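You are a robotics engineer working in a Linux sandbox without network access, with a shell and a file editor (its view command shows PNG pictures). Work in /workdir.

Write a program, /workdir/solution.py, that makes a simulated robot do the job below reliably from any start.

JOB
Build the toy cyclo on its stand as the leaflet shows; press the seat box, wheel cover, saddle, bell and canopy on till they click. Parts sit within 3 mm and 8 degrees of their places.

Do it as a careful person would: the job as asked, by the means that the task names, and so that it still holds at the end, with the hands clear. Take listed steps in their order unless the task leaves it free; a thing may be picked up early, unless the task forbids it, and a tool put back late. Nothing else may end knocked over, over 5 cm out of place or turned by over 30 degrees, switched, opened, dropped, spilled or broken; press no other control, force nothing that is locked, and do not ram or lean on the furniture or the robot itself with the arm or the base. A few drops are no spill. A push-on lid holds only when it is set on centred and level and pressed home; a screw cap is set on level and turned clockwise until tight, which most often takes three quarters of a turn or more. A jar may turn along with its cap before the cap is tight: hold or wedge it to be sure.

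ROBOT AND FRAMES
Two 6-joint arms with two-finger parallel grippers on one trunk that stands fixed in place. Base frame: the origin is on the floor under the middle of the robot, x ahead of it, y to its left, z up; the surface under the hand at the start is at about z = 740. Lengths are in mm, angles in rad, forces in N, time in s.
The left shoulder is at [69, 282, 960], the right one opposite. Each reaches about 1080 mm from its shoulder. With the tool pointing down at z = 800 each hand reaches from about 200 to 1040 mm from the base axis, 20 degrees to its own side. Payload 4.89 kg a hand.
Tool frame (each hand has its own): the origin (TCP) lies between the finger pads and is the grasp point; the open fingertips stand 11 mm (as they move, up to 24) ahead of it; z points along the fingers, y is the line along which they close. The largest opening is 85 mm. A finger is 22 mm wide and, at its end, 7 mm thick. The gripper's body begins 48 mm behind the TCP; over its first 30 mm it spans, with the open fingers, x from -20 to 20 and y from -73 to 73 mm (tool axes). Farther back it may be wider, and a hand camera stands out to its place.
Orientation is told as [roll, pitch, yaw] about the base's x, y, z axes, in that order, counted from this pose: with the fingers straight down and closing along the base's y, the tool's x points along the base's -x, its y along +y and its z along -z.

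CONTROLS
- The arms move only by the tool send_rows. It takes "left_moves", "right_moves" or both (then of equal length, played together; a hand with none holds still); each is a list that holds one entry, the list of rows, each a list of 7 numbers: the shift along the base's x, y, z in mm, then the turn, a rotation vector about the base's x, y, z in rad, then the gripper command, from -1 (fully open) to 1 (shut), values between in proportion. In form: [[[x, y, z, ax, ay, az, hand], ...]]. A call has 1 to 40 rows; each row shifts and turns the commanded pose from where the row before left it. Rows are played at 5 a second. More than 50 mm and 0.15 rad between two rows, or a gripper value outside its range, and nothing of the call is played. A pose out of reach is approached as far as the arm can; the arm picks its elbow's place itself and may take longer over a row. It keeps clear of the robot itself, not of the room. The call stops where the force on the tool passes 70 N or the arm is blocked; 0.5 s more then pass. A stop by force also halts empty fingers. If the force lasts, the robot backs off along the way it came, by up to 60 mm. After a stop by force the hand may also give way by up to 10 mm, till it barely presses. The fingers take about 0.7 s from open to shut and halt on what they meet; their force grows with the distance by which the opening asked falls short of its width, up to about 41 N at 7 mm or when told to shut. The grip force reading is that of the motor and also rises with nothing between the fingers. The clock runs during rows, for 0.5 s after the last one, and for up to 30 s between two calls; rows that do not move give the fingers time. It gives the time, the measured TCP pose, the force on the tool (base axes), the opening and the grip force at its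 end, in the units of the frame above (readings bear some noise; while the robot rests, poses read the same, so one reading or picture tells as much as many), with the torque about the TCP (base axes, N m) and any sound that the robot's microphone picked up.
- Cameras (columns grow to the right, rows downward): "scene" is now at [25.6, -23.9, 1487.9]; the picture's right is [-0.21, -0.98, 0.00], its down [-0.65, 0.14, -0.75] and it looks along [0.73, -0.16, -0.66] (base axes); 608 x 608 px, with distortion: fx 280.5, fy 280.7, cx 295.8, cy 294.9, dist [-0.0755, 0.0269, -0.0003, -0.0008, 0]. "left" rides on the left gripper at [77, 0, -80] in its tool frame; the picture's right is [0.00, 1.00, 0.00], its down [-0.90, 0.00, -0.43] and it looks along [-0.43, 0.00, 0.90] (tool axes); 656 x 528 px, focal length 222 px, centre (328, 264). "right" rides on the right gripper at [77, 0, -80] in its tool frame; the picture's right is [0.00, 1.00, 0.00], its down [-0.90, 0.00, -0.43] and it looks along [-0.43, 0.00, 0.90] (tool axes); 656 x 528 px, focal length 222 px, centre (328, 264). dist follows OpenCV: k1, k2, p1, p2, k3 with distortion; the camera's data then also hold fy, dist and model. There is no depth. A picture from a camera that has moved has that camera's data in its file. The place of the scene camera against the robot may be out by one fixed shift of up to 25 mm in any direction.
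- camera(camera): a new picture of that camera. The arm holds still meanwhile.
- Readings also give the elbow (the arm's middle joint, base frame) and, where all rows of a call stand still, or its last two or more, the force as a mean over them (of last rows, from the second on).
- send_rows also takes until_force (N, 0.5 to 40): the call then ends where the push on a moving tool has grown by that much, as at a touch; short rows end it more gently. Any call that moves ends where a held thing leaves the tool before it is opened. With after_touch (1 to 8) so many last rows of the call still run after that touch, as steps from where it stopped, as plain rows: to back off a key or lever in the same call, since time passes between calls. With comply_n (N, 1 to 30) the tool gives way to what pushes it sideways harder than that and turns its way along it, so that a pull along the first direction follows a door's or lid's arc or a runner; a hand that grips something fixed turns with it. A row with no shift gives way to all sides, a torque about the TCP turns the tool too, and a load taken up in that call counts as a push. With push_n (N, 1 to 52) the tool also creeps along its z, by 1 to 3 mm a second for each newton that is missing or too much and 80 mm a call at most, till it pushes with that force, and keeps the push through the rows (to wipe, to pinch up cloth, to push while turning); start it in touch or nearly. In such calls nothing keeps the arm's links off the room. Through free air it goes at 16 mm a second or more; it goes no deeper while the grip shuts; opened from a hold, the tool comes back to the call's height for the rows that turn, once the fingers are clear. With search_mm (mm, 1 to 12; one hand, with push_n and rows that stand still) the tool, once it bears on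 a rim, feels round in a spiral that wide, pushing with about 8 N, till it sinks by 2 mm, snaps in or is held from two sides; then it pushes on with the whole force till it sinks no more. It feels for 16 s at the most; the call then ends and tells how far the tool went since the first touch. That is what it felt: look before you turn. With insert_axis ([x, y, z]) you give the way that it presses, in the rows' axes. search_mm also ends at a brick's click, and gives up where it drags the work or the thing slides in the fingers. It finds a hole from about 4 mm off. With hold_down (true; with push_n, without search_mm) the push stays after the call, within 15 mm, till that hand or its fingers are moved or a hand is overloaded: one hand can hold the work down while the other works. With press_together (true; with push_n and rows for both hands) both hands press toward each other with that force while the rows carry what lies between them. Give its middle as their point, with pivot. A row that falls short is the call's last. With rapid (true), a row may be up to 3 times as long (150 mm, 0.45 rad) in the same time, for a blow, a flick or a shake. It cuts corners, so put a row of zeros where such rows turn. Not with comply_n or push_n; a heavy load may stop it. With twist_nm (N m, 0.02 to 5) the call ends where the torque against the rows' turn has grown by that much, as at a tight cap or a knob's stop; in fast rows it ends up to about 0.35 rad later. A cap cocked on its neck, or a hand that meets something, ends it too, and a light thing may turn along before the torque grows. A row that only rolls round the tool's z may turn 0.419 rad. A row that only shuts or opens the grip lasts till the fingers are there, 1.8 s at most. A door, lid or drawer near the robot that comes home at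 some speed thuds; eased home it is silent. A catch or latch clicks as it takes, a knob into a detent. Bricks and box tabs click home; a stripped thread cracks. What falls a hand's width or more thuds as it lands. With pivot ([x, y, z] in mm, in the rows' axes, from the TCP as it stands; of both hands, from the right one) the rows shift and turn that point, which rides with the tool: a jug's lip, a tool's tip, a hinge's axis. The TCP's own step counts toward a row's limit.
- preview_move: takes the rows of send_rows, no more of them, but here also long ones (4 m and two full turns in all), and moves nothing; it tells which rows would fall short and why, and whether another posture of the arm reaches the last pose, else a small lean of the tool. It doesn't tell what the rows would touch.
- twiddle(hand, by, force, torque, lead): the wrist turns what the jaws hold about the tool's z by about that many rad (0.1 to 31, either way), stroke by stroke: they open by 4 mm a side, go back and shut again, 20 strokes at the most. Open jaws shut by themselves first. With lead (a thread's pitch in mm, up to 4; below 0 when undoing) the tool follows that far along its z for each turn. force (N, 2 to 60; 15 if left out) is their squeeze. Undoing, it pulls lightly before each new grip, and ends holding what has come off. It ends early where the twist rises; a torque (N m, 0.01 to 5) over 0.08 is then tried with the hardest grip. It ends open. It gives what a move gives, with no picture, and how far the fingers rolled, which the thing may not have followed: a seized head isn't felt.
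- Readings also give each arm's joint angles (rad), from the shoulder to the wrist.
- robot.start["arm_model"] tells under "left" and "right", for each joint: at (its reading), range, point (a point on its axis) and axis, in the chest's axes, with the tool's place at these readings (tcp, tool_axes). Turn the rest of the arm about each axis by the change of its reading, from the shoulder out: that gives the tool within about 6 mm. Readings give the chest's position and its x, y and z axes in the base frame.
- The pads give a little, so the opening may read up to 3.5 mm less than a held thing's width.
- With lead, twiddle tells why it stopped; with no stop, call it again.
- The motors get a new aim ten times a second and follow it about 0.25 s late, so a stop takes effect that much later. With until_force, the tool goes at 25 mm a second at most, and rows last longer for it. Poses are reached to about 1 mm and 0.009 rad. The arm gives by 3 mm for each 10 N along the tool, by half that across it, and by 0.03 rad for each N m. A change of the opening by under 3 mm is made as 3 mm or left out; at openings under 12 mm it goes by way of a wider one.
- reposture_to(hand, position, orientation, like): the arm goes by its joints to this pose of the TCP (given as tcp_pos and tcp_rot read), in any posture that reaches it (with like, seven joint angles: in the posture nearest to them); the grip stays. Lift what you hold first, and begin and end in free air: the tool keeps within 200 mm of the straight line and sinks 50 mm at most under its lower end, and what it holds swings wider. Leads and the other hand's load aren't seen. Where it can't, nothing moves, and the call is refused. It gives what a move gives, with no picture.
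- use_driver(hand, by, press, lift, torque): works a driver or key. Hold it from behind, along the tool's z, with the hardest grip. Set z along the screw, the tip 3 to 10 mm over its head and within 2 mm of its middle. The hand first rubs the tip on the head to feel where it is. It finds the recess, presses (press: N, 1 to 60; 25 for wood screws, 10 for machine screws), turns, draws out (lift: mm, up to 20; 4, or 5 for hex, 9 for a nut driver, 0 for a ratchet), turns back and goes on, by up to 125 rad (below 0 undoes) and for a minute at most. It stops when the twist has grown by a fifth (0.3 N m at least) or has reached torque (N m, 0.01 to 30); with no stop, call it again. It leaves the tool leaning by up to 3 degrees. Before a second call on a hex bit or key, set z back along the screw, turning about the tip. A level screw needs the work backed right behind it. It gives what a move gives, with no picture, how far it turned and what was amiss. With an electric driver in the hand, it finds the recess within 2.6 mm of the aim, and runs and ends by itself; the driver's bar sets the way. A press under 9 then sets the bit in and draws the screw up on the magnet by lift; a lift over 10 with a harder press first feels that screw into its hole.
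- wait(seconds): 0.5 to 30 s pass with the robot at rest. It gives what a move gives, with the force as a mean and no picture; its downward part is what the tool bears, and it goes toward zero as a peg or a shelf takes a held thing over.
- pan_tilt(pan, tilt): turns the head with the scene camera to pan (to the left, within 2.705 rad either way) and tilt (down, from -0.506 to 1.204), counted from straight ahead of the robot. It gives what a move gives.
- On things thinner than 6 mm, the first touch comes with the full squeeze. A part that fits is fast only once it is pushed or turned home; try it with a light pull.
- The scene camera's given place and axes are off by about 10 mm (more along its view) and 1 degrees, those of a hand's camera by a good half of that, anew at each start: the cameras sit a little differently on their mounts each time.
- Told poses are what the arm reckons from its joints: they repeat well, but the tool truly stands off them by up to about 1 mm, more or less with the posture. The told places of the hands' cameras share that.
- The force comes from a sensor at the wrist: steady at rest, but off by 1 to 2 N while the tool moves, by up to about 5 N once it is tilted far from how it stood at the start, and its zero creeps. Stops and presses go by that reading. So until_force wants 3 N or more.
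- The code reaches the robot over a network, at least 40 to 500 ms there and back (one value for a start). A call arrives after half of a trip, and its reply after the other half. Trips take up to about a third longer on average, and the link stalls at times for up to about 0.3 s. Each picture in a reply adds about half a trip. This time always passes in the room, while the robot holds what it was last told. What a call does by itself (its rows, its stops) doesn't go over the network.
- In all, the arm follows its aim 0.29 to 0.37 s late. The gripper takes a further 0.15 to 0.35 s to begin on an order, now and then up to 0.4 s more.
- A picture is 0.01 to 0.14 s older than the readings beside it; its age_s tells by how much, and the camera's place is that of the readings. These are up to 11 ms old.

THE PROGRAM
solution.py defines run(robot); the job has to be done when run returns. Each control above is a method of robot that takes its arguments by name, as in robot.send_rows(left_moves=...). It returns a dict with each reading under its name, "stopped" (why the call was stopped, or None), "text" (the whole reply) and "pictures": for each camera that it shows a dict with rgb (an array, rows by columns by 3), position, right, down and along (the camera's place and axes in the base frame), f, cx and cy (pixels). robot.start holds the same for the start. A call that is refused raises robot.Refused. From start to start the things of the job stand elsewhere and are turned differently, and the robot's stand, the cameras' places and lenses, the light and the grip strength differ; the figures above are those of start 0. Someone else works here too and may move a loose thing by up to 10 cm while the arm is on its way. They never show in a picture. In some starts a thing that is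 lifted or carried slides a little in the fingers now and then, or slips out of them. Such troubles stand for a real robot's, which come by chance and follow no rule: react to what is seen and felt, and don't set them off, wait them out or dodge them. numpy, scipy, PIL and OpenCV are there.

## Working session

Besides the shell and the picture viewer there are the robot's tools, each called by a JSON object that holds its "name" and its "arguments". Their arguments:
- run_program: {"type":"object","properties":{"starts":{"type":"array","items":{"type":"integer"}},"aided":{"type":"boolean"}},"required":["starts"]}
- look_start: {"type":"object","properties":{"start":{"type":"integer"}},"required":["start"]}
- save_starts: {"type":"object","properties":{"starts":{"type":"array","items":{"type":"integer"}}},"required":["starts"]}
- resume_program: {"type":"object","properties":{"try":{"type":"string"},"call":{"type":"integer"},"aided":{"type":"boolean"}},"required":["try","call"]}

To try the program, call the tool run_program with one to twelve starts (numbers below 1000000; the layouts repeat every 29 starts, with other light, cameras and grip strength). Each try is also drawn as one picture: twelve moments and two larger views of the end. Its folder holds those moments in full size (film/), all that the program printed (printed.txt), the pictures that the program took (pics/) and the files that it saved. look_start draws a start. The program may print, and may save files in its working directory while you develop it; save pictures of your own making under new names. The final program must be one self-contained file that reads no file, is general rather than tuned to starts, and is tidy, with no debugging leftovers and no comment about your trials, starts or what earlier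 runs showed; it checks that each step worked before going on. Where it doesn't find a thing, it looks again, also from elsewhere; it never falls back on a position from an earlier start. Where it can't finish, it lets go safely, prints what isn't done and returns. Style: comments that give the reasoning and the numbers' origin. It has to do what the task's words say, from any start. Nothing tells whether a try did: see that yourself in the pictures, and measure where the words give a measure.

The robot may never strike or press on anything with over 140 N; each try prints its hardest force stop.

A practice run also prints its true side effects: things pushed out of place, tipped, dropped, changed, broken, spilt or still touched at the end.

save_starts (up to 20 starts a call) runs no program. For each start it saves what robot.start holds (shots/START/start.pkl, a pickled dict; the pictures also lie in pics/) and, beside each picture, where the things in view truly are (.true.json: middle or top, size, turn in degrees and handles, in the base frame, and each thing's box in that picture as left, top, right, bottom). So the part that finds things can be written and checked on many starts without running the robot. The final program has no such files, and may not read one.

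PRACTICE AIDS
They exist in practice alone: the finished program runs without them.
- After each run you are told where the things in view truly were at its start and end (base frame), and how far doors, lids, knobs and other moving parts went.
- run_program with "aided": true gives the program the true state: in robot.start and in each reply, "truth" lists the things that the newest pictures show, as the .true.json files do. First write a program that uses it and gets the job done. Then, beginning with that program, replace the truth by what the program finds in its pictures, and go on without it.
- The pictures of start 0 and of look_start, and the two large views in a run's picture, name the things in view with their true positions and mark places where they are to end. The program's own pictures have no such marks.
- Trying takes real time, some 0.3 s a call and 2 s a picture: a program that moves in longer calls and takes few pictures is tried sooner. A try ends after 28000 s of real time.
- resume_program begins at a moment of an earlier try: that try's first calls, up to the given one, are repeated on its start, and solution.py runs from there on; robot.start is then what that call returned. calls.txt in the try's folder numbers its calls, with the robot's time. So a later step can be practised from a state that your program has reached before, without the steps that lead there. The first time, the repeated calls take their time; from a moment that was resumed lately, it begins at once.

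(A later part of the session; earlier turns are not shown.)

```bash
cd /workdir && sed -n 1700,2271p solution.py | cut -c1-125 | head -c 29000
```

```text
                self.recognise(canvases, name, True)
        return True

    def seek(self, name):
        """Looks for a part that isn't where it was: round that place, then all over the table."""
        last, fallen = self.lost.get(name, (None, False))
        if last is not None and self.seek_at(name, last, fallen):
            return
        for by in SURVEY_OFFSETS * 4:  # the search is a random one
            for arm in self.arms:
                self.park(arm)
                arm.set_opening(FULL_OPENING)
            seen = find(self.canvases(self.survey(by)), name, self.poses, resting_poses(name), True)
            if seen and self.seek_at(name, apply(seen.pose, SHAPES[name].middle), True):
                return
            if seen and seen.plausible:
                self.poses[name] = seen.pose
                self.lost.pop(name, None)
                return
        raise Defeat(f"the {name} isn't to be seen")

    def review(self, view, name):
        """Checks in a close picture that a part and its neighbours lie as planned; someone may have moved one."""
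        canvases, planned, known = self.canvases([view]), self.poses[name], self.without(name)
        stands = upright(planned) and planned[2, 3] < resting_poses(name)[0][2, 3] + 3
        if self.in_rack(name) or offset(name, planned, self.place(name))[0] < 3:
            seen = sighting(canvases, name, known, planned, self.freedom(name, 2.5))
        elif stands:
            seen = find(canvases, name, known, resting_poses(name)[:1], False, [planned])
        else:
            canvases[0].narrow_to(apply(planned, SHAPES[name].middle), SHAPES[name].radius + 10)
            seen = find(canvases, name, known, resting_poses(name), True, [planned])
        distance, angle = offset(name, seen.pose, planned)
        if seen.paint_share + seen.support.share > 0.6:
            self.poses[name] = most_alike(name, seen.pose, planned)
        if self.poses[name] is planned or distance > 15 or angle > 0.6:  # one picture may not tell its ends apart
            self.lose(name, not stands)
            raise Trouble(f"the {name} isn't where it was")
        neighbours = [other for other in self.near(view.camera[:3, 3], 330) if other not in (name, *self.placed)]
        if gone := self.take_roll(canvases, neighbours, False):
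            raise Trouble(f"not where it was: {', '.join(gone)}")
        if max(distance / 3, angle / 0.1) > self.leeway:
            self.leeway += 0.5  # two views of a part that lies askew may never quite agree
            raise Trouble(f"the {name} lies otherwise than planned")
        self.leeway = 1

    def sight(self, view, name, T, freedom, reaches):
        """Fits a part together with the cyclo so far. Gives its pose, how its base seems shifted, and its support.

        That shift holds the arm's own error of up to 1 mm, which so drops out, and the parts' play on their pegs.
        """
        base, built = SITS_ON[name], [other for other in self.placed if other != name]
        here = pose(self.place(name)[:3, 3])
        freedoms = [freedom, Freedom(["stand"] + built, 1.0, 0.002, here),
                    Freedom(built, (0.5, 0.5, 0), (0, 0, 0.004), here)]
        if base in ("handlebar", "backrest"):
            freedoms.append(Freedom([base], (0.5, 0.5, 0), (0, 0, 0.02), here))
        poses, support = fit([view], {**self.poses, name: T}, freedoms, reaches)
        return poses[name], poses[base] @ inv(self.poses[base]), support[name]

    def measure_grip(self):
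        """Measures how the part lies in the fingers, where it may have slid; gives its base's seeming shift."""
        load, view = self.load, self.load.arm.look()
        tool, down = load.arm.tool, -way_out(load.arm.tool)
        settled = tool @ load.settled

        def supposing(T, spread):
            sliding = Freedom([load.name], (spread, 0.5, spread), (0.01, 0.005 + 0.007 * spread, 0.01), tool)
            return self.sight(view, load.name, T, sliding, (8, 5, 3, 2) if spread > 1 else (5, 3, 2))

        def merit(fitted):
            """Parts slide down; seldom do they go aside by more than 2 mm or turn by more than 2 degrees."""
            slide = fitted[0] @ inv(settled)
            aside = (apply(slide, tool[:3, 3]) - tool[:3, 3]) @ np.cross(tool[:3, 1], down)
            odd = np.log1p(np.square((aside / 2, norm(rotvec(slide)) / (2 * DEG)))).sum()
            return fitted[2].evidence - 0.08 * odd * fitted[2].borders

        def shows(fitted):
            return fitted[2].share > 0.25 or fitted[2].borders < 15

        T, shift, support = still = supposing(settled, 0.7)
        if support.share < 0.8:
            canvas = Canvas(view, self.without(load.name))
            canvas.explain(self.without(load.name))
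            guesses = [settled, *search_between_pads(canvas, load.name, settled, tool, down)]
            slid = max((supposing(guess, 3) for guess in guesses), key=merit)
            # A slide has to be the clearly better fit, unless it is the only good one.
            lead = 0 if not shows(still) and slid[2].share > 0.4 else 3 + 0.05 * support.borders
            T, shift, support = slid if shows(slid) and merit(slid) > merit(still) + lead else still
        load.grip, load.recognised = inv(tool) @ T, shows(still) or T is not still[0]
        if T is not still[0]:
            load.has_slid |= offset(load.name, load.grip, load.settled)[0] > 2
            load.settled = load.grip
        return shift

    def check_seat(self, view, name):
        """Makes sure that a part that was let go sits in its place."""
        place = self.poses[name]
        toe = apply(self.poses["stand"], CYCLO_ON_STAND + BACKREST_TOE)
        guesses = [turned(place, -sag * DEG * place[:3, 1], toe) for sag in ((0, 3, 6) if name == "canopy" else (0,))]
        resting = [Freedom([name], 2, 0.04, pose(apply(T, SHAPES[name].middle))) for T in guesses]
        T, shift, support = max((self.sight(view, name, *guess, (6, 4, 2)) for guess in zip(guesses, resting)),
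                                key=lambda fitted: fitted[2].evidence)
        distance, angle = offset(name, T, shift @ place)
        if name == "canopy" and support.share > 0.5 and distance < 14:
            forward = (apply(shift @ place, SHAPES[name].middle) - apply(T, SHAPES[name].middle)) @ place[:3, 0]
            self.sagging = T if forward > 2.5 else None
        elif distance > 4 or angle > 7 * DEG or "thud" in self.sounds:
            self.lose(name, True)
        else:
            self.take_roll(self.canvases([view]), [name], True)
        if name not in self.placed:
            raise Trouble(f"the {name} doesn't sit in its place")

    # ---- Planning ----------------------------------------------------------

    def free_spots(self, name, room):
        """Three places for setting a part down: roomy, near, and apart from each other."""
        grid = np.mgrid[380:800:25, -400:400:25].reshape(2, -1).T
        grid = grid[(grid @ self.table[:, :2].T + self.table[:, 2]).max(1) < -SHAPES[name].radius / 2]
        free = np.minimum(cKDTree(room.points[:, :2]).query(grid)[0] - min(SHAPES[name].radius, 65), 70)
        score = free - 0.05 * norm(grid - self.poses[name][:2, 3]) - 0.05 * norm(grid - (550, 0))
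        spots = []
        for k in np.argsort(-score):
            if free[k] > 12 and len(spots) < 3 and all(norm(grid[k] - spot) > 150 for spot in spots):
                spots.append(grid[k])
        return spots

    def hemmed_in(self):
        """A loose part that will be much harder to reach once the parts before it are on the cyclo, or None."""
        later = dict(self.poses)
        for name in PLACES:
            T = later.pop(name, None)
            if T is not None and name not in self.placed and name not in IN_RACK and self.reachable.get(name) is not T:
                self.reachable[name] = T
                then = Room(later).best_hop(self.arms, name, T, [T])
                if not then or then.cost > 4:
                    if self.room(without=name).best_hop(self.arms, name, T, [T], then.cost - 3 if then else np.inf):
                        return name
            later[name] = self.place(name)
        return None

    def plan(self, name, aside):
        """The next carry of a part: to its place if a good grasp serves both ends, unless it is to go aside."""
        room, start = self.room(without=name), self.poses[name]
        goals = [self.place(name) @ same for same in SAME_AFTER[name]]
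        spots, rests = self.free_spots(name, room), resting_poses(name)

        def best_hop(start, ends, worst=np.inf, rough=False):
            return room.best_hop(self.arms, name, start, ends, worst, ends is goals, self.tried[name], rough)

        def on_spots(poses):
            poses = [pose((*spot, 0), rot(k * np.pi / 4 * Z)) @ T for spot in spots for k in range(8) for T in poses]
            return [T for T in poses if room.clearance(SHAPES[name].solids, T)[0] > 12]

        def by_way_of_standing(start, worst=np.inf):
            """A carry that stands the part upright, from where it can be put on; wheels go into their rack."""
            if name in IN_RACK:
                ends = [self.poses["rack"] @ IN_RACK[name] @ same @ pose(axes=rot(k * np.pi / 6 * Y))
                        for same in SAME_AFTER[name] for k in range(12)]
            else:
                ends = on_spots(rests[:1])
            while ends and (hop := best_hop(start, ends, worst - 1.2)):
                if best_hop(hop.end.part, goals, worst - hop.cost):
                    return hop
                ends = [end for end in ends if end is not hop.end.part]
            return None

        def by_way_of_leaning(start, worst=np.inf):
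            """A carry that sets the part on an edge, from where it falls upright."""
            hops = (best_hop(start, on_spots(leaning(name, rests[0], share)), worst - 1.2) for share in LEANS)
            return name not in IN_RACK and next(filter(None, hops), None)

        if name in ROUND and not upright(start):
            # How it is spun doesn't matter: a wheel counts as spun as in its place, the bell so that a pinch is level.
            heading = pose(axes=rot(np.arctan2(start[1, 2], start[0, 2]) * Z))
            start = self.poses[name] = most_alike(name, start, heading if name == "bell" else goals[0])
        direct = None if aside else best_hop(start, goals)
        if direct and self.in_rack(name) and direct.cost < 9:  # only a crank that hangs askew gains by another hop
            return direct
        worst = direct.cost - REGRASP_COST if direct else np.inf
        if hop := by_way_of_standing(start, worst) or start[2, 2] < 0.9 and by_way_of_leaning(start, worst) or direct:
            return hop
        # Hemmed in or upside down: first into the open, on the side that it lies on if that will do.
        for lean, rest in itertools.product((0, *LEANS), sorted(rests, key=lambda rest: -rest[2, :3] @ start[2, :3])):
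            hop = best_hop(start, on_spots(leaning(name, rest, lean) if lean else [rest]))
            for end in on_spots([rest]) if hop else ():
                hop = hop if lean else best_hop(start, [end])
                if hop and (by_way_of_standing(end) or by_way_of_leaning(end)):
                    return hop
        for above in (0, 8):  # the fingers may reach below it
            if hop := best_hop(start, on_spots([shifted(on_table(name, start), above * Z)]), rough=True):
                return hop
        self.lose(name, True)  # perhaps it was seen wrongly
        raise Trouble(f"no grasp reaches the {name}")

    # ---- Handling ----------------------------------------------------------

    def approach(self, hop):
        """Brings the open hand over a part; gives a picture of it."""
        arm, tool = hop.arm, hop.start.part @ hop.grasp.tool
        self.park(self.other(arm))
        opened = hand_solids(round(hop.start.opening))
        if hop.start.opening > arm.opening and self.room().clearance(opened, arm.tool)[0] < 5:
            self.park(arm)  # there is room to open
        arm.set_opening(hop.start.opening)
        self.travel(arm, shifted(tool, LOOK_BACK * hop.start.out))
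        return arm.look()

    def grasp(self, name, hop, T):
        """Goes down round the part at T, has a last look from there, and shuts the fingers."""
        arm, tool = hop.arm, T @ hop.grasp.tool
        arm.move(shifted(tool, 50 * hop.start.out))
        try:
            if arm.move(tool, step=5, until_force=5):
                raise Trouble(f"the fingers met something on their way to the {name}")
            if name not in self.placed:
                fitted, support = fit([arm.look()], self.poses, [self.freedom(name, 1.5)], (5, 3, 2))
                if support[name].share > 0.33:
                    T = most_alike(name, fitted[name], T)
                if gap(arm.tool, T @ hop.grasp.tool)[0] > 0.8:
                    arm.move(T @ hop.grasp.tool)
            arm.set_opening(0)
            if not (arm.opening > 1.5 if hop.grasp.rough else -3.5 < arm.opening - hop.grasp.width < 2):
                raise Trouble(f"the fingers closed to {arm.opening:.0f} mm, not {hop.grasp.width:.0f}, on the {name}")
        except Trouble:
            self.back_out(arm, hop.start.opening, hop.start.out)
            if name not in self.placed:
                self.lose(name, True)
            raise
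        self.load = Load(name, hop, T)

    def back_out(self, arm, opening, out):
        arm.set_opening(opening)
        arm.move(shifted(arm.tool, LOOK_BACK * out), step=15)

    def let_go(self, stop):
        load, self.load = self.load, None
        self.poses[load.name] = stop.part
        self.back_out(load.arm, stop.opening, stop.out)

    def carry_over(self, goal):
        """Lifts the held part clear and carries it over a goal; gives its height there."""
        load, room = self.load, self.room(without=self.load.name)
        if not self.in_rack(load.name) and (by := room.sidestep(load)).any():
            load.move(shifted(load.pose, 2 * Z))
            load.move(shifted(load.pose, by), step=5, until_force=8)
        load.move(shifted(load.pose, (room.rise(load.name, load.pose) + DANGLE * load.rough) * Z), step=12)
        height = room.rise(load.name, goal) + DANGLE * load.rough
        self.travel(load.arm, shifted(goal, height * Z) @ inv(load.grip))
        return height

    def set_down(self, stop, unsure=False):
        name, rough = self.load.name, self.load.rough
        self.carry_over(stop.part)
        if not rough:
            self.measure_grip()
        self.load.move(shifted(stop.part, 10 * Z), step=8, until_force=5)
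        self.load.move(shifted(stop.part, -1.5 * Z), step=1, until_force=3)
        self.let_go(stop)
        if unsure or rough or not upright(stop.part) and not self.in_rack(name):
            self.lose(name, True)  # it may have rolled or tipped

    def line_up(self, place, height):
        """Brings the held part just over its pegs; gives its place as this arm sees it."""
        load = self.load
        for _ in range(4):
            seen = self.measure_grip() @ place
            if not load.recognised and self.put_back[load.name] < 2:  # after two fresh looks, go by feel
                self.put_back[load.name] += 1
                raise Trouble(f"the {load.name} isn't recognised in the fingers")
            distance, angle = gap(load.pose, shifted(seen, height * Z))
            load.move(shifted(seen, height * Z))
            entry = ENTRY + 3 * load.has_slid
            if height != entry:
                height = entry
                load.move(shifted(seen, height * Z), step=6, until_force=5)
            elif distance < 1.5 and angle < 1.5 * DEG:
                break
        return seen

    def lower(self, seen):
        """Lowers the held part onto its pegs; tells whether it went on."""
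        load = self.load
        for force in (4, 6):  # the first touch may be a peg's chamfer
            load.move(shifted(seen, CLICK_TRAVEL * (load.name in CLICKING) * Z), step=1.5, until_force=force)
            above = (load.pose - seen)[2, 3]
            if above < 3:
                break
        else:
            if load.has_slid:
                load.correct_height(LANDING - above)
            return False
        if load.name == "bell" and load.has_slid:  # it is too small to be measured surely; only its click is proof
            self.push(load.arm, 22)
            return "snap" in self.sounds
        return True

    def put_on(self, stop):
        """Puts the held part in its place; if it lands on top of its pegs, tries a little aside."""
        name, arm = self.load.name, self.load.arm
        height = self.carry_over(stop.part)
        for aside in ((0, 0), (0, 0), (1.2, 0), (-1.2, 0), (0, 1.2), (0, -1.2)):
            seen = self.line_up(shifted(stop.part, (*aside, 0)), height)
            if self.lower(seen):
                break
            height = ENTRY + 6
            self.load.move(shifted(seen, height * Z), step=6)
        else:
            self.doubtful = "frame" in self.placed
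            raise Trouble(f"the {name} doesn't go onto its pegs")
        if name == "canopy":  # let go, it would tip forward; the grip bears 30 N along the pads
            self.push(arm, 30)
            self.wedge_backrest(seen)
        self.placed.append(name)
        self.let_go(stop)
        self.check_seat(arm.look(), name)

    def pinch_rear(self):
        """Pinches the cyclo at the single wheel's axle, if there is room.

        That brings the frame over its rear post, and centres the axle, which is just as long as the fork is wide.
        A millimetre off centre, the wheel's hub lies under the cover's foot, and the cover pops off again.
        """
        width, height = (COVER_WIDTH, 20) if "wheel cover" in self.placed else (FORK_WIDTH, -5)
        tips = self.poses["stand"] @ pose(CYCLO_ON_STAND + PLACES["single wheel"] + height * Z)
        arm = self.arm_for(tips[:3, 3])
        tools = [tips @ pose(fingertip(width) * Z, rot(yaw * Z) @ TOOL_DOWN) for yaw in (0, np.pi)]
        tools = [T for T in tools if self.room().clearance(hand_solids(round(width + 16)), T)[0] > 2]
        if not tools:
            return
        tool = min(tools, key=lambda T: gap(T, arm.tool)[1])
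        self.park(self.other(arm))
        arm.set_opening(width + 16)
        self.travel(arm, shifted(tool, LOOK_BACK * Z))
        if not arm.move(tool, step=5, until_force=5):
            arm.set_opening(width - 3)
        self.back_out(arm, width + 16, Z)

    def wedge_backrest(self, seen):
        """Twists the held canopy, so that the backrest's foot wedges between its two pegs.

        Left loose, the backrest tips forward under the canopy's weight, by the 4 degrees that its
        play allows, and that puts the canopy 6 mm out. The play takes up 1 degree of the twist,
        and the arm's give the rest.
        """
        self.load.arm.bear_down(4)
        T = turned(seen, -3 * DEG * Z, apply(seen, CLICKING["canopy"]))
        # Half a millimetre forward and aside keeps the canopy's middle where it belongs.
        self.load.move(shifted(T, seen[:3, :3] @ (-0.6, -0.5, 0) + (self.load.pose - seen)[2, 3] * Z))

    def right_canopy(self):
        place = self.poses["canopy"]
        hop = self.room(without="canopy").best_hop(self.arms, "canopy", place, [place], final=True)
        if not hop:
            raise Trouble("no grasp reaches the canopy")
        self.check_seat(self.approach(hop), "canopy")
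        if self.sagging is not None:
            self.grasp("canopy", hop, self.sagging)
            try:
                seen = self.measure_grip() @ place
                self.load.move(seen, step=2)
                self.wedge_backrest(seen)
            finally:
                self.let_go(hop.end)
            self.check_seat(hop.arm.look(), "canopy")

    def has_snapped(self):
        return self.sounds[-1:] == ["snap"]

    def push(self, arm, most):
        """Raises the push step by step till the click."""
        for force in PUSHES:
            if force <= most and not self.has_snapped():
                arm.bear_down(force)

    def touch(self, arm, name):
        """Sets the shut fingertips on a part, over its pegs, their narrow side along the cyclo."""
        axes = [self.poses["stand"][:3, :3] @ rot(yaw * Z) @ TOOL_DOWN for yaw in (np.pi / 2, -np.pi / 2)]
        tool = pose(apply(self.place(name), CLICKING[name]) + fingertip(0) * Z, min(axes, key=lambda a: a[0, 0]))
        arm.set_opening(0)
        self.travel(arm, shifted(tool, 25 * Z))
        arm.move(shifted(tool, 12 * Z))
        if not arm.move(shifted(tool, -4 * Z), step=1.5, until_force=3) or (arm.tool - tool)[2, 3] > 6:
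            self.lose(name, True)
            raise Trouble(f"the {name} isn't felt at its height")

    def press_home(self, name):
        """Presses a part with the fingertips till it clicks; if it has popped off before, with all force."""
        arm = self.arm_for(apply(self.place(name), CLICKING[name]))
        pressing = []
        try:
            if name == "wheel cover":
                # It lies behind the stand's rear post, so a push on it would lever the frame's front up.
                holder = min(self.arms, key=lambda a: a.outside * self.poses["stand"][1, 0])
                arm = self.other(holder)
                self.park(arm)
                pressing.append(holder)
                held = "canopy" if "canopy" in self.placed else "seat box"
                self.touch(holder, held)
                holder.bear_down(COUNTERHOLDS[held], hold_down=True)
            else:
                self.park(self.other(arm))
            pressing.append(arm)
            self.touch(arm, name)
            self.push(arm, max(PUSHES))
            if self.presses[name] and self.has_snapped():
                arm.bear_down(max(PUSHES))
        finally:
            for one in reversed(pressing):
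                if one.tool[2, 3] < SAFE_Z - 60:
                    one.move(shifted(one.tool, 60 * Z), step=12)
        if name in self.suspects and not self.sounds:  # it had stayed fast
            self.suspects.remove(name)
            return
        self.presses[name] += 1
        if "snap" not in self.sounds or name == "canopy":
            arm.set_opening(FULL_OPENING)
            self.check_seat(arm.look(), name)
        if not self.has_snapped():
            raise Trouble(f"the {name} isn't fast")

    def take_off(self, name):
        """Lays a part aside that won't get fast, for a fresh start."""
        self.presses[name] = 0
        self.placed.remove(name)
        self.carry(name, aside=True)

    def carry(self, name, aside=False):
        """One carry of a part toward its place."""
        self.clicked = [other for other in self.clicked if other != name]
        self.suspects = [other for other in self.suspects if other != name]
        hop = self.plan(name, aside)
        if name == "wheel cover" and hop.final:
            self.pinch_rear()
        self.tried[name].append(hop.grasp)
        self.review(self.approach(hop), name)
        self.grasp(name, hop, self.poses[name])
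        self.put_on(hop.end) if hop.final else self.set_down(hop.end)

    def empty_hand(self):
        """After a trouble: a part that is still held is set down and looked at anew; it may have been seen wrongly."""
        load, arm, hop = self.load, self.load.arm, self.load.hop
        arm.send(np.zeros((3, 6)))
        self.poses[load.name], room = load.pose, self.room(without=load.name)
        things, table = room.clearance(hand_solids(round(arm.opening)), arm.tool)
        if not load.has_slipped:
            self.set_down(hop.start, unsure=True)
        elif arm.opening > 1.5 and things > 2.5:
            # The fingers have caught it again as it fell, for there is nothing else that they could hold.
            spots = sorted(self.free_spots(load.name, room), key=lambda spot: norm(spot - load.pose[:2, 3]))
            stops = (room.stop(arm, load.name, hop.grasp, pose((*spot, 0)) @ on_table(load.name, hop.start.part))
                     for spot in spots)
            load.hop = hop._replace(start=next(filter(None, stops), hop.start))
            load.width, load.rough = arm.opening, True
            self.set_down(load.hop.start)
        else:
            self.load = None
            self.lose(load.name, True)
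            if things < 25 or table < TALLEST:  # else it is clear of all, the fallen part included
                self.back_out(arm, arm.opening + 10, way_out(arm.tool))

    # ---- The whole ---------------------------------------------------------

    def box_is_covered(self):
        return any(SITS_ON[name] == "seat box" for name in self.placed)

    def undone(self):
        """The parts that need a step, in order. A covered seat box can only be pressed through the canopy."""
        due = [name for name in PLACES if name not in self.placed or name in CLICKING and name not in self.clicked
               or name == "canopy" and self.sagging is not None]
        return (due + self.suspects if self.box_is_covered() else self.suspects + due) + ["frame"] * self.doubtful

    def advance(self, name):
        """The next step for a part."""
        if self.load:
            self.empty_hand()
        elif self.lost or name not in self.poses:
            self.seek(next(iter(self.lost), name))
        elif self.doubtful:
            self.inspect()
        elif name not in self.placed:
            distance, angle = offset(name, self.poses[name], self.place(name))
            if distance < (9 if name == "canopy" else 2.5) and angle < (7 if name == "canopy" else 4) * DEG:
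                self.poses[name] = self.place(name)
                self.placed.append(name)
            elif early := self.hemmed_in():
                self.carry(early, aside=True)
            else:
                self.carry(name)
        elif name == "canopy" and name in self.clicked and self.sagging is not None:
            self.right_canopy()
        elif self.presses[name] < 3 or name == "seat box" and self.box_is_covered():
            self.press_home(name)
        else:
            self.take_off(name)

    def book_sounds(self, name):
        """A snap has fastened the part in hand; a pop doesn't tell which part it has freed."""
        for sound in self.sounds:
            if sound == "pop":
                likeliest = [name] * (name in self.clicked) + ["canopy"] * self.box_is_covered() + self.clicked[::-1]
                self.suspects = [one for one in dict.fromkeys(likeliest)
                                 if one != "seat box" or not self.box_is_covered()]
            elif sound == "snap" and name in CLICKING and name not in self.clicked:
                self.clicked.append(name)
            elif sound == "snap":
                self.suspects = []
        self.sounds.clear()

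    def cyclo_tilt(self, views):
        """How far the cyclo is tilted about the stand's front post."""
        post = self.poses["stand"] @ pose(CYCLO_ON_STAND * Z)
        fits = []
        for tilt in (0, REAR_LIFTED):
            poses = {name: turned(self.poses[name], -tilt * post[:3, 1], post[:3, 3]) for name in self.placed}
            freedoms = [Freedom(self.placed, 1, (0.005, 0.02, 0.02), post),
                        Freedom(["stand"] + self.placed, 1, 0.002, post)]
            poses, support = fit(views, self.poses | poses, freedoms)
            evidence = sum(one.evidence for one in support.values())
            fits.append((evidence, -rotvec(inv(poses["stand"]) @ poses["frame"])[1]))
        return max(fits)[1]

    def inspect(self):
        """A look at the whole cyclo from both sides."""
        views = self.look_round(apply(self.place("frame"), (70, 0, 60)), 150, (0, 3))
        if not views:
            raise Trouble("no hand gets a view of the cyclo")
        if self.cyclo_tilt(views) > REAR_LIFTED / 2:
            self.pinch_rear()
            raise Trouble("the cyclo's rear was off its post")
        self.doubtful = False
        if "canopy" in self.placed:
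            self.check_seat(views[0], "canopy")
        self.take_roll(self.canvases(views), [name for name in self.placed if name != "canopy"], True)

    def build(self):
        self.take_stock()
        steps = dict.fromkeys(PLACES, 0)
        while undone := self.undone():
            name = undone[0]
            steps[name] += 1
            if steps[name] > ATTEMPTS:
                raise Defeat(f"gave up on the {name}")
            try:
                try:
                    self.advance(name)
                finally:
                    self.book_sounds(name)
                if name != "frame" and not self.undone():
                    self.doubtful = True
            except Trouble as trouble:
                print(f"{name}: {trouble}")

    def withdraw(self):
        """Sets down what is still held and takes both hands clear."""
        for step
```

```bash
cd /workdir && tail -40 solution.py; grep -n -i -E "start [0-9]|trial|earlier run|debug|open\(|truth|pickle|sleep" solution.py; cp solution.py final_v14.py
```

```text
        if "canopy" in self.placed:
            self.check_seat(views[0], "canopy")
        self.take_roll(self.canvases(views), [name for name in self.placed if name != "canopy"], True)

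    def build(self):
        self.take_stock()
        steps = dict.fromkeys(PLACES, 0)
        while undone := self.undone():
            name = undone[0]
            steps[name] += 1
            if steps[name] > ATTEMPTS:
                raise Defeat(f"gave up on the {name}")
            try:
                try:
                    self.advance(name)
                finally:
                    self.book_sounds(name)
                if name != "frame" and not self.undone():
                    self.doubtful = True
            except Trouble as trouble:
                print(f"{name}: {trouble}")

    def withdraw(self):
        """Sets down what is still held and takes both hands clear."""
        for step in [self.empty_hand] * bool(self.load) + [functools.partial(self.park, arm) for arm in self.arms]:
            try:
                step()
            except Trouble as trouble:
                print(trouble)


def run(robot):
    job = Job(robot)
    try:
        job.build()
    except (Trouble, Defeat) as trouble:
        print(trouble)
    if job.table is not None:
        job.withdraw()
    print(f"Not done: {', '.join(job.undone())}." if job.undone() else "The cyclo is built.")
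1619:            trials = [(rests[:1], False)] * 2  # the search is a random one
1621:            trials = [(rests, True)]
1624:            trials = [(rests[:1], False), (rests, False)][name == "saddle":]
1625:        for sides, tumbled in trials:
```

{"name": "run_program", "arguments": {"starts": [189,190,191,192,193,194,195,196]}}

```text
start 189: the program ran to its end; ended at 836 s after 386 calls; force stops 0; side effects: none; picture: runs/064_start189/film.png
truly, at the start (base frame, mm): cyclo frame middle [693.0, 119.0, 753.0], turned -166.0 degrees; front wheel pair middle [915.0, 275.0, 786.0], turned -90.0 degrees; pedal crank middle [725.0, 276.0, 786.0], turned -90.0 degrees; single wheel middle [810.0, 276.0, 786.0], turned -90.0 degrees; footrest middle [963.0, -278.0, 760.0], turned -51.0 degrees; handlebar middle [733.0, -356.0, 784.0], turned -105.0 degrees; seat pad middle [616.0, -211.0, 748.0], turned -58.0 degrees; backrest middle [653.0, -293.0, 784.0], turned -128.0 degrees; seat box middle [904.0, -157.0, 759.0], turned -59.0 degrees; wheel cover middle [785.0, -444.0, 761.0], turned 136.0 degrees; saddle middle [853.0, -272.0, 753.0], turned 140.0 degrees; bell middle [800.0, -574.0, 748.0], turned 46.0 degrees; canopy middle [927.0, 55.0, 749.0], turned 166.0 degrees
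truly, at the end (base frame, mm): cyclo frame middle [770.0, -94.0, 797.0], turned -90.0 degrees; front wheel pair middle [769.0, -18.0, 795.0], turned -90.0 degrees; pedal crank middle [770.0, -123.0, 795.0], turned -90.0 degrees; single wheel middle [769.0, -212.0, 795.0], turned 90.0 degrees; footrest middle [770.0, 43.0, 820.0], turned -90.0 degrees; handlebar middle [770.0, -80.0, 844.0], turned 90.0 degrees; seat pad middle [769.0, -12.0, 837.0], turned -90.0 degrees; backrest middle [770.0, -44.0, 873.0], turned -91.0 degrees; seat box middle [770.0, -20.0, 819.0], turned -90.0 degrees; wheel cover middle [769.0, -213.0, 821.0], turned -90.0 degrees; saddle middle [770.0, -121.0, 834.0], turned -90.0 degrees; bell middle [770.0, -80.0, 888.0], turned 32.0 degrees; canopy middle [770.0, -13.0, 918.0], turned -91.0 degrees
The cyclo is built.

start 190: the program ran to its end; ended at 855 s after 395 calls; force stops 0; side effects: none; picture: runs/064_start190/film.png
truly, at the start (base frame, mm): cyclo frame middle [347.0, 132.0, 753.0], turned 105.0 degrees; front wheel pair middle [715.0, 325.0, 786.0], turned -90.0 degrees; pedal crank middle [525.0, 326.0, 786.0], turned -90.0 degrees; single wheel middle [610.0, 326.0, 786.0], turned -90.0 degrees; footrest middle [791.0, 91.0, 760.0], turned -171.0 degrees; handlebar middle [717.0, -409.0, 784.0], turned -101.0 degrees; seat pad middle [511.0, -430.0, 748.0], turned -93.0 degrees; backrest middle [431.0, -303.0, 784.0], turned 66.0 degrees; seat box middle [524.0, -330.0, 759.0], turned 174.0 degrees; wheel cover middle [724.0, -306.0, 761.0], turned -29.0 degrees; saddle middle [630.0, -528.0, 753.0], turned 46.0 degrees; bell middle [366.0, -183.0, 748.0], turned -71.0 degrees; canopy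 middle [740.0, -190.0, 749.0], turned 121.0 degrees
truly, at the end (base frame, mm): cyclo frame middle [570.0, -45.0, 797.0], turned -90.0 degrees; front wheel pair middle [571.0, 32.0, 795.0], turned -90.0 degrees; pedal crank middle [570.0, -74.0, 795.0], turned -90.0 degrees; single wheel middle [569.0, -163.0, 795.0], turned -90.0 degrees; footrest middle [570.0, 93.0, 820.0], turned -90.0 degrees; handlebar middle [570.0, -30.0, 844.0], turned -90.0 degrees; seat pad middle [570.0, 38.0, 837.0], turned 180.0 degrees; backrest middle [570.0, 5.0, 873.0], turned -91.0 degrees; seat box middle [570.0, 30.0, 819.0], turned -90.0 degrees; wheel cover middle [569.0, -163.0, 821.0], turned -90.0 degrees; saddle middle [570.0, -71.0, 834.0], turned -90.0 degrees; bell middle [570.0, -30.0, 888.0], turned 18.0 degrees; canopy middle [571.0, 37.0, 918.0], turned -91.0 degrees
frame: the frame isn't where it was
pedal crank: stopped in row 4 (left hand): the held thing left the tool; the commanded pose is now the measured one
saddle: stopped in row 5 (right hand): the held thing left the tool; the commanded pose is now the measured one
The cyclo is built.

start 191: the program ran to its end; ended at 826 s after 355 calls; force stops 0; side effects: none; picture: runs/064_start191/film.png
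truly, at the start (base frame, mm): cyclo frame middle [545.0, 63.0, 753.0], turned -175.0 degrees; front wheel pair middle [715.0, 224.0, 786.0], turned -90.0 degrees; pedal crank middle [525.0, 226.0, 786.0], turned -90.0 degrees; single wheel middle [610.0, 226.0, 786.0], turned -90.0 degrees; footrest middle [709.0, -404.0, 760.0], turned 27.0 degrees; handlebar middle [504.0, -475.0, 784.0], turned -100.0 degrees; seat pad middle [685.0, -206.0, 748.0], turned 56.0 degrees; backrest middle [655.0, -581.0, 784.0], turned -142.0 degrees; seat box middle [442.0, -324.0, 759.0], turned 13.0 degrees; wheel cover middle [775.0, -245.0, 761.0], turned -86.0 degrees; saddle middle [542.0, -573.0, 753.0], turned -98.0 degrees; bell middle [500.0, -521.0, 748.0], turned -80.0 degrees; canopy middle [726.0, -95.0, 749.0], turned 47.0 degrees; leaflet middle [956.0, -193.0, 873.0], turned -91.0 degrees
truly, at the end (base frame, mm): cyclo frame middle [570.0, -145.0, 797.0], turned -90.0 degrees; front wheel pair middle [570.0, -68.0, 795.0], turned -90.0 degrees; pedal crank middle [569.0, -173.0, 795.0], turned -90.0 degrees; single wheel middle [570.0, -264.0, 795.0], turned -90.0 degrees; footrest middle [570.0, -8.0, 820.0], turned -90.0 degrees; handlebar middle [570.0, -131.0, 844.0], turned -90.0 degrees; seat pad middle [569.0, -62.0, 837.0], turned 0.0 degrees; backrest middle [569.0, -95.0, 873.0], turned -91.0 degrees; seat box middle [570.0, -70.0, 819.0], turned -90.0 degrees; wheel cover middle [569.0, -263.0, 821.0], turned 90.0 degrees; saddle middle [570.0, -171.0, 834.0], turned -91.0 degrees; bell middle [570.0, -131.0, 888.0], turned 89.0 degrees; canopy middle [571.0, -63.0, 918.0], turned -92.0 degrees
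The cyclo is built.

start 192: the program ran to its end; ended at 932 s after 388 calls; force stops 0; side effects: none; picture: runs/064_start192/film.png
truly, at the start (base frame, mm): cyclo frame middle [485.0, 64.0, 753.0], turned -150.0 degrees; front wheel pair middle [815.0, 274.0, 786.0], turned -90.0 degrees; pedal crank middle [625.0, 276.0, 786.0], turned -90.0 degrees; single wheel middle [710.0, 276.0, 786.0], turned -90.0 degrees; footrest middle [778.0, 132.0, 760.0], turned -10.0 degrees; handlebar middle [803.0, -437.0, 784.0], turned -88.0 degrees; seat pad middle [879.0, -49.0, 748.0], turned 165.0 degrees; backrest middle [760.0, -304.0, 784.0], turned -84.0 degrees; seat box middle [660.0, -607.0, 759.0], turned 52.0 degrees; wheel cover middle [511.0, -278.0, 761.0], turned -155.0 degrees; saddle middle [743.0, -383.0, 753.0], turned -88.0 degrees; bell middle [891.0, -338.0, 748.0], turned 9.0 degrees; canopy middle [861.0, -252.0, 749.0], turned 95.0 degrees
truly, at the end (base frame, mm): cyclo frame middle [670.0, -95.0, 797.0], turned -90.0 degrees; front wheel pair middle [671.0, -18.0, 795.0], turned -90.0 degrees; pedal crank middle [670.0, -124.0, 795.0], turned -90.0 degrees; single wheel middle [669.0, -213.0, 795.0], turned -90.0 degrees; footrest middle [670.0, 43.0, 820.0], turned -90.0 degrees; handlebar middle [670.0, -81.0, 844.0], turned 90.0 degrees; seat pad middle [671.0, -12.0, 836.0], turned 0.0 degrees; backrest middle [670.0, -44.0, 872.0], turned -91.0 degrees; seat box middle [670.0, -20.0, 819.0], turned -90.0 degrees; wheel cover middle [669.0, -213.0, 821.0], turned -90.0 degrees; saddle middle [670.0, -121.0, 834.0], turned -90.0 degrees; bell middle [670.0, -81.0, 888.0], turned 41.0 degrees; canopy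 middle [670.0, -13.0, 917.0], turned -91.0 degrees
The cyclo is built.

start 193: the program ran to its end; ended at 881 s after 392 calls; force stops 0; side effects: none; picture: runs/064_start193/film.png
truly, at the start (base frame, mm): cyclo frame middle [425.0, 137.0, 753.0], turned 12.0 degrees; front wheel pair middle [715.0, 324.0, 786.0], turned -90.0 degrees; pedal crank middle [525.0, 326.0, 786.0], turned -90.0 degrees; single wheel middle [610.0, 326.0, 786.0], turned -90.0 degrees; footrest middle [869.0, -384.0, 760.0], turned -115.0 degrees; handlebar middle [681.0, -296.0, 784.0], turned -61.0 degrees; seat pad middle [425.0, -232.0, 748.0], turned 137.0 degrees; backrest middle [738.0, -446.0, 784.0], turned 151.0 degrees; seat box middle [598.0, -483.0, 759.0], turned -126.0 degrees; wheel cover middle [370.0, -83.0, 761.0], turned 173.0 degrees; saddle middle [525.0, -319.0, 753.0], turned 23.0 degrees; bell middle [647.0, -135.0, 748.0], turned -10.0 degrees; canopy middle [682.0, 93.0, 749.0], turned 77.0 degrees; leaflet middle [943.0, 10.0, 873.0], turned -84.0 degrees
truly, at the end (base frame, mm): cyclo frame middle [570.0, -45.0, 797.0], turned -90.0 degrees; front wheel pair middle [569.0, 32.0, 795.0], turned -90.0 degrees; pedal crank middle [569.0, -73.0, 795.0], turned -90.0 degrees; single wheel middle [570.0, -163.0, 795.0], turned -90.0 degrees; footrest middle [570.0, 92.0, 820.0], turned -90.0 degrees; handlebar middle [570.0, -31.0, 844.0], turned -90.0 degrees; seat pad middle [570.0, 38.0, 837.0], turned 180.0 degrees; backrest middle [569.0, 5.0, 873.0], turned -91.0 degrees; seat box middle [570.0, 30.0, 819.0], turned -90.0 degrees; wheel cover middle [569.0, -163.0, 821.0], turned -90.0 degrees; saddle middle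 [570.0, -71.0, 834.0], turned -90.0 degrees; bell middle [570.0, -31.0, 888.0], turned -96.0 degrees; canopy middle [570.0, 37.0, 918.0], turned -91.0 degrees
canopy: the fingers closed to 0 mm, not 54, on the canopy
The cyclo is built.

start 194: the program ran to its end; ended at 803 s after 348 calls; force stops 0; side effects: none; picture: runs/064_start194/film.png
truly, at the start (base frame, mm): cyclo frame middle [774.0, 221.0, 753.0], turned -1.0 degrees; front wheel pair middle [815.0, 324.0, 786.0], turned -90.0 degrees; pedal crank middle [625.0, 326.0, 786.0], turned -90.0 degrees; single wheel middle [710.0, 326.0, 786.0], turned -90.0 degrees; footrest middle [822.0, -316.0, 760.0], turned -152.0 degrees; handlebar middle [654.0, -391.0, 784.0], turned -96.0 degrees; seat pad middle [538.0, -468.0, 748.0], turned -92.0 degrees; backrest middle [613.0, -264.0, 784.0], turned -83.0 degrees; seat box middle [809.0, -96.0, 759.0], turned -87.0 degrees; wheel cover middle [565.0, -145.0, 761.0], turned -79.0 degrees; saddle middle [764.0, -467.0, 753.0], turned 120.0 degrees; bell middle [942.0, -414.0, 748.0], turned 39.0 degrees; canopy middle [543.0, 102.0, 749.0], turned -2.0 degrees
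truly, at the end (base frame, mm): cyclo frame middle [670.0, -45.0, 797.0], turned -90.0 degrees; front wheel pair middle [670.0, 31.0, 795.0], turned -90.0 degrees; pedal crank middle [670.0, -73.0, 795.0], turned -91.0 degrees; single wheel middle [669.0, -163.0, 795.0], turned -90.0 degrees; footrest middle [670.0, 93.0, 820.0], turned -90.0 degrees; handlebar middle [670.0, -30.0, 844.0], turned -90.0 degrees; seat pad middle [670.0, 38.0, 836.0], turned -90.0 degrees; backrest middle [670.0, 6.0, 872.0], turned -92.0 degrees; seat box middle [670.0, 30.0, 819.0], turned -90.0 degrees; wheel cover middle [669.0, -163.0, 821.0], turned -90.0 degrees; saddle middle [670.0, -71.0, 834.0], turned -90.0 degrees; bell middle [670.0, -30.0, 888.0], turned -151.0 degrees; canopy middle [671.0, 37.0, 918.0], turned -92.0 degrees
The cyclo is built.

start 195: the program ran to its end; ended at 924 s after 358 calls; force stops 0; side effects: none; picture: runs/064_start195/film.png
truly, at the start (base frame, mm): cyclo frame middle [571.0, 41.0, 753.0], turned 43.0 degrees; front wheel pair middle [865.0, 274.0, 786.0], turned -90.0 degrees; pedal crank middle [675.0, 276.0, 786.0], turned -90.0 degrees; single wheel middle [760.0, 276.0, 786.0], turned -90.0 degrees; footrest middle [767.0, -377.0, 760.0], turned 87.0 degrees; handlebar middle [711.0, -519.0, 784.0], turned -62.0 degrees; seat pad middle [890.0, -363.0, 748.0], turned 8.0 degrees; backrest middle [562.0, -388.0, 784.0], turned 106.0 degrees; seat box middle [880.0, -195.0, 759.0], turned -12.0 degrees; wheel cover middle [663.0, -353.0, 761.0], turned 148.0 degrees; saddle middle [617.0, -206.0, 753.0], turned -28.0 degrees; bell middle [887.0, -464.0, 748.0], turned 48.0 degrees; canopy middle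 [868.0, -72.0, 749.0], turned 54.0 degrees
truly, at the end (base frame, mm): cyclo frame middle [720.0, -94.0, 797.0], turned -90.0 degrees; front wheel pair middle [720.0, -17.0, 795.0], turned -90.0 degrees; pedal crank middle [720.0, -123.0, 795.0], turned -90.0 degrees; single wheel middle [719.0, -213.0, 795.0], turned -90.0 degrees; footrest middle [721.0, 43.0, 820.0], turned -91.0 degrees; handlebar middle [720.0, -80.0, 844.0], turned -90.0 degrees; seat pad middle [720.0, -12.0, 837.0], turned 179.0 degrees; backrest middle [720.0, -44.0, 873.0], turned -92.0 degrees; seat box middle [720.0, -20.0, 819.0], turned -90.0 degrees; wheel cover middle [719.0, -213.0, 821.0], turned -90.0 degrees; saddle middle [720.0, -121.0, 834.0], turned -92.0 degrees; bell middle [720.0, -80.0, 888.0], turned 134.0 degrees; canopy middle [721.0, -13.0, 918.0], turned -92.0 degrees
The cyclo is built.

start 196: the program ran to its end; ended at 1048 s after 451 calls; force stops 0; side effects: none; picture: runs/064_start196/film.png
truly, at the start (base frame, mm): cyclo frame middle [925.0, 169.0, 753.0], turned 4.0 degrees; front wheel pair middle [965.0, 275.0, 786.0], turned -90.0 degrees; pedal crank middle [775.0, 276.0, 786.0], turned -90.0 degrees; single wheel middle [860.0, 276.0, 786.0], turned -90.0 degrees; footrest middle [648.0, -122.0, 760.0], turned 83.0 degrees; handlebar middle [811.0, -507.0, 784.0], turned -109.0 degrees; seat pad middle [743.0, -344.0, 748.0], turned -25.0 degrees; backrest middle [611.0, -198.0, 784.0], turned -1.0 degrees; seat box middle [940.0, -354.0, 759.0], turned 65.0 degrees; wheel cover middle [928.0, -212.0, 761.0], turned -95.0 degrees; saddle middle [931.0, -493.0, 753.0], turned 147.0 degrees; bell middle [985.0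, -268.0, 748.0], turned 175.0 degrees; canopy middle [934.0, 5.0, 749.0], turned 177.0 degrees
truly, at the end (base frame, mm): cyclo frame middle [820.0, -95.0, 797.0], turned -90.0 degrees; front wheel pair middle [820.0, -18.0, 795.0], turned -90.0 degrees; pedal crank middle [821.0, -123.0, 795.0], turned 90.0 degrees; single wheel middle [820.0, -213.0, 795.0], turned 90.0 degrees; footrest middle [821.0, 43.0, 820.0], turned -90.0 degrees; handlebar middle [820.0, -80.0, 844.0], turned -90.0 degrees; seat pad middle [820.0, -12.0, 836.0], turned -90.0 degrees; backrest middle [820.0, -44.0, 872.0], turned -92.0 degrees; seat box middle [820.0, -20.0, 819.0], turned -90.0 degrees; wheel cover middle [819.0, -213.0, 821.0], turned -90.0 degrees; saddle middle [820.0, -121.0, 834.0], turned -90.0 degrees; bell middle [820.0, -80.0, 888.0], turned -111.0 degrees; canopy middle [821.0, -13.0, 918.0], turned -92.0 degrees
single wheel: stopped in row 7 (left hand): the held thing left the tool; the commanded pose is now the measured one
seat box: the fingers closed to 0 mm, not 68, on the seat box
saddle: stopped in row 21 (left hand): the held thing left the tool; the commanded pose is now the measured one
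The cyclo is built.
```

View /workdir/runs/064_start196/film.png

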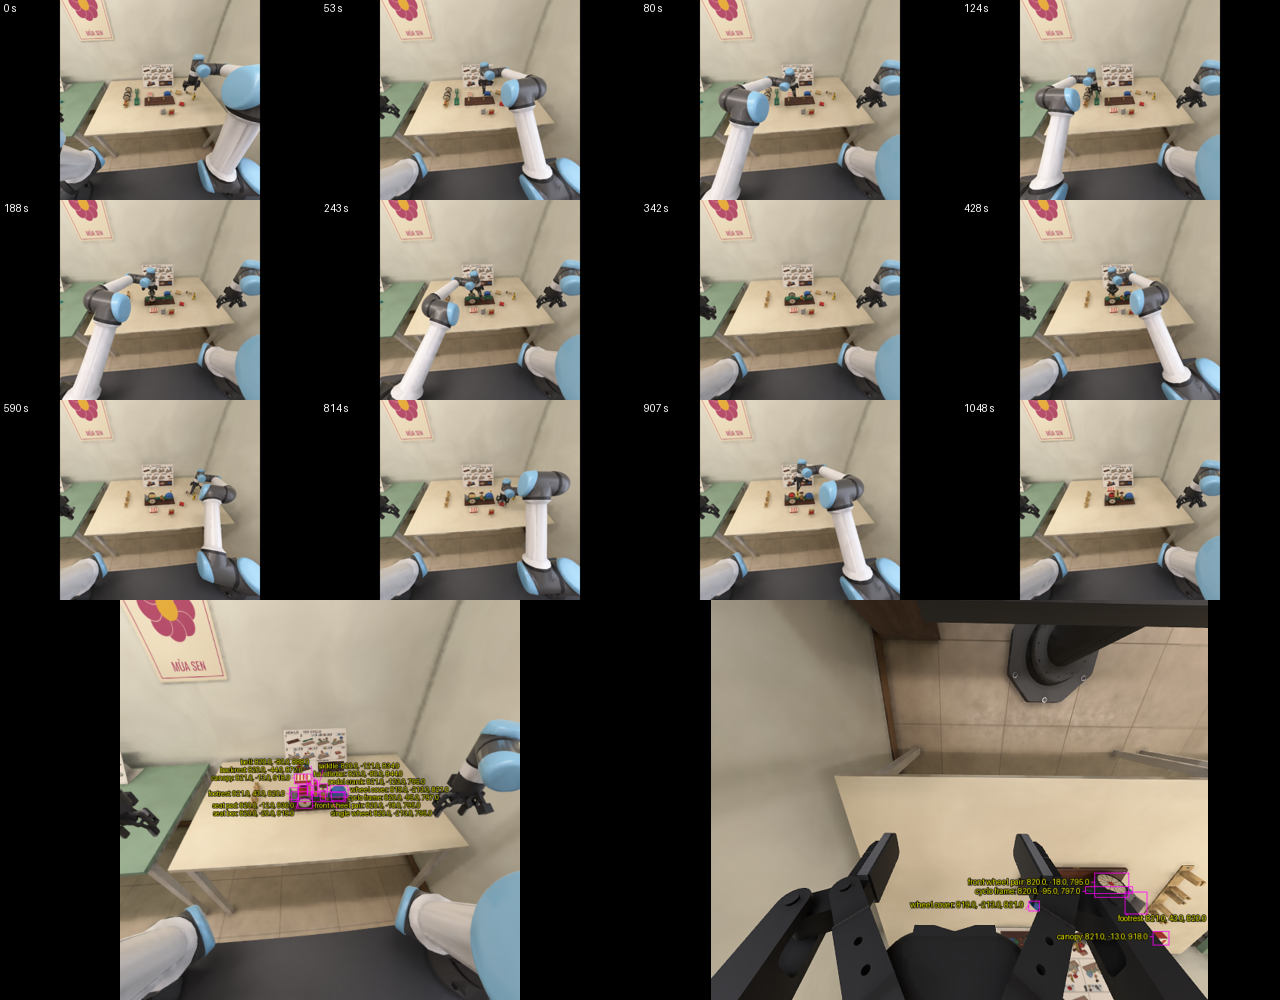

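```bash
cd /workdir && for d in runs/064_*; do echo $d $(grep -c -i -E "snap|click" $d/calls.txt); done; head -5 runs/064_start196/calls.txt; ls runs/064_start196; df -h . | tail -1
```

```text
runs/064_start189 0
runs/064_start190 0
runs/064_start191 0
runs/064_start192 0
runs/064_start193 0
runs/064_start194 0
runs/064_start195 0
runs/064_start196 0
1 2.2 s send_rows
2 3.9 s send_rows
3 6.8 s send_rows
4 6.9 s camera
5 9.3 s send_rows
calls.txt
film
film.png
pics
printed.txt
solution.py
/dev/vda        252G  7.0G   75G   9% /
```

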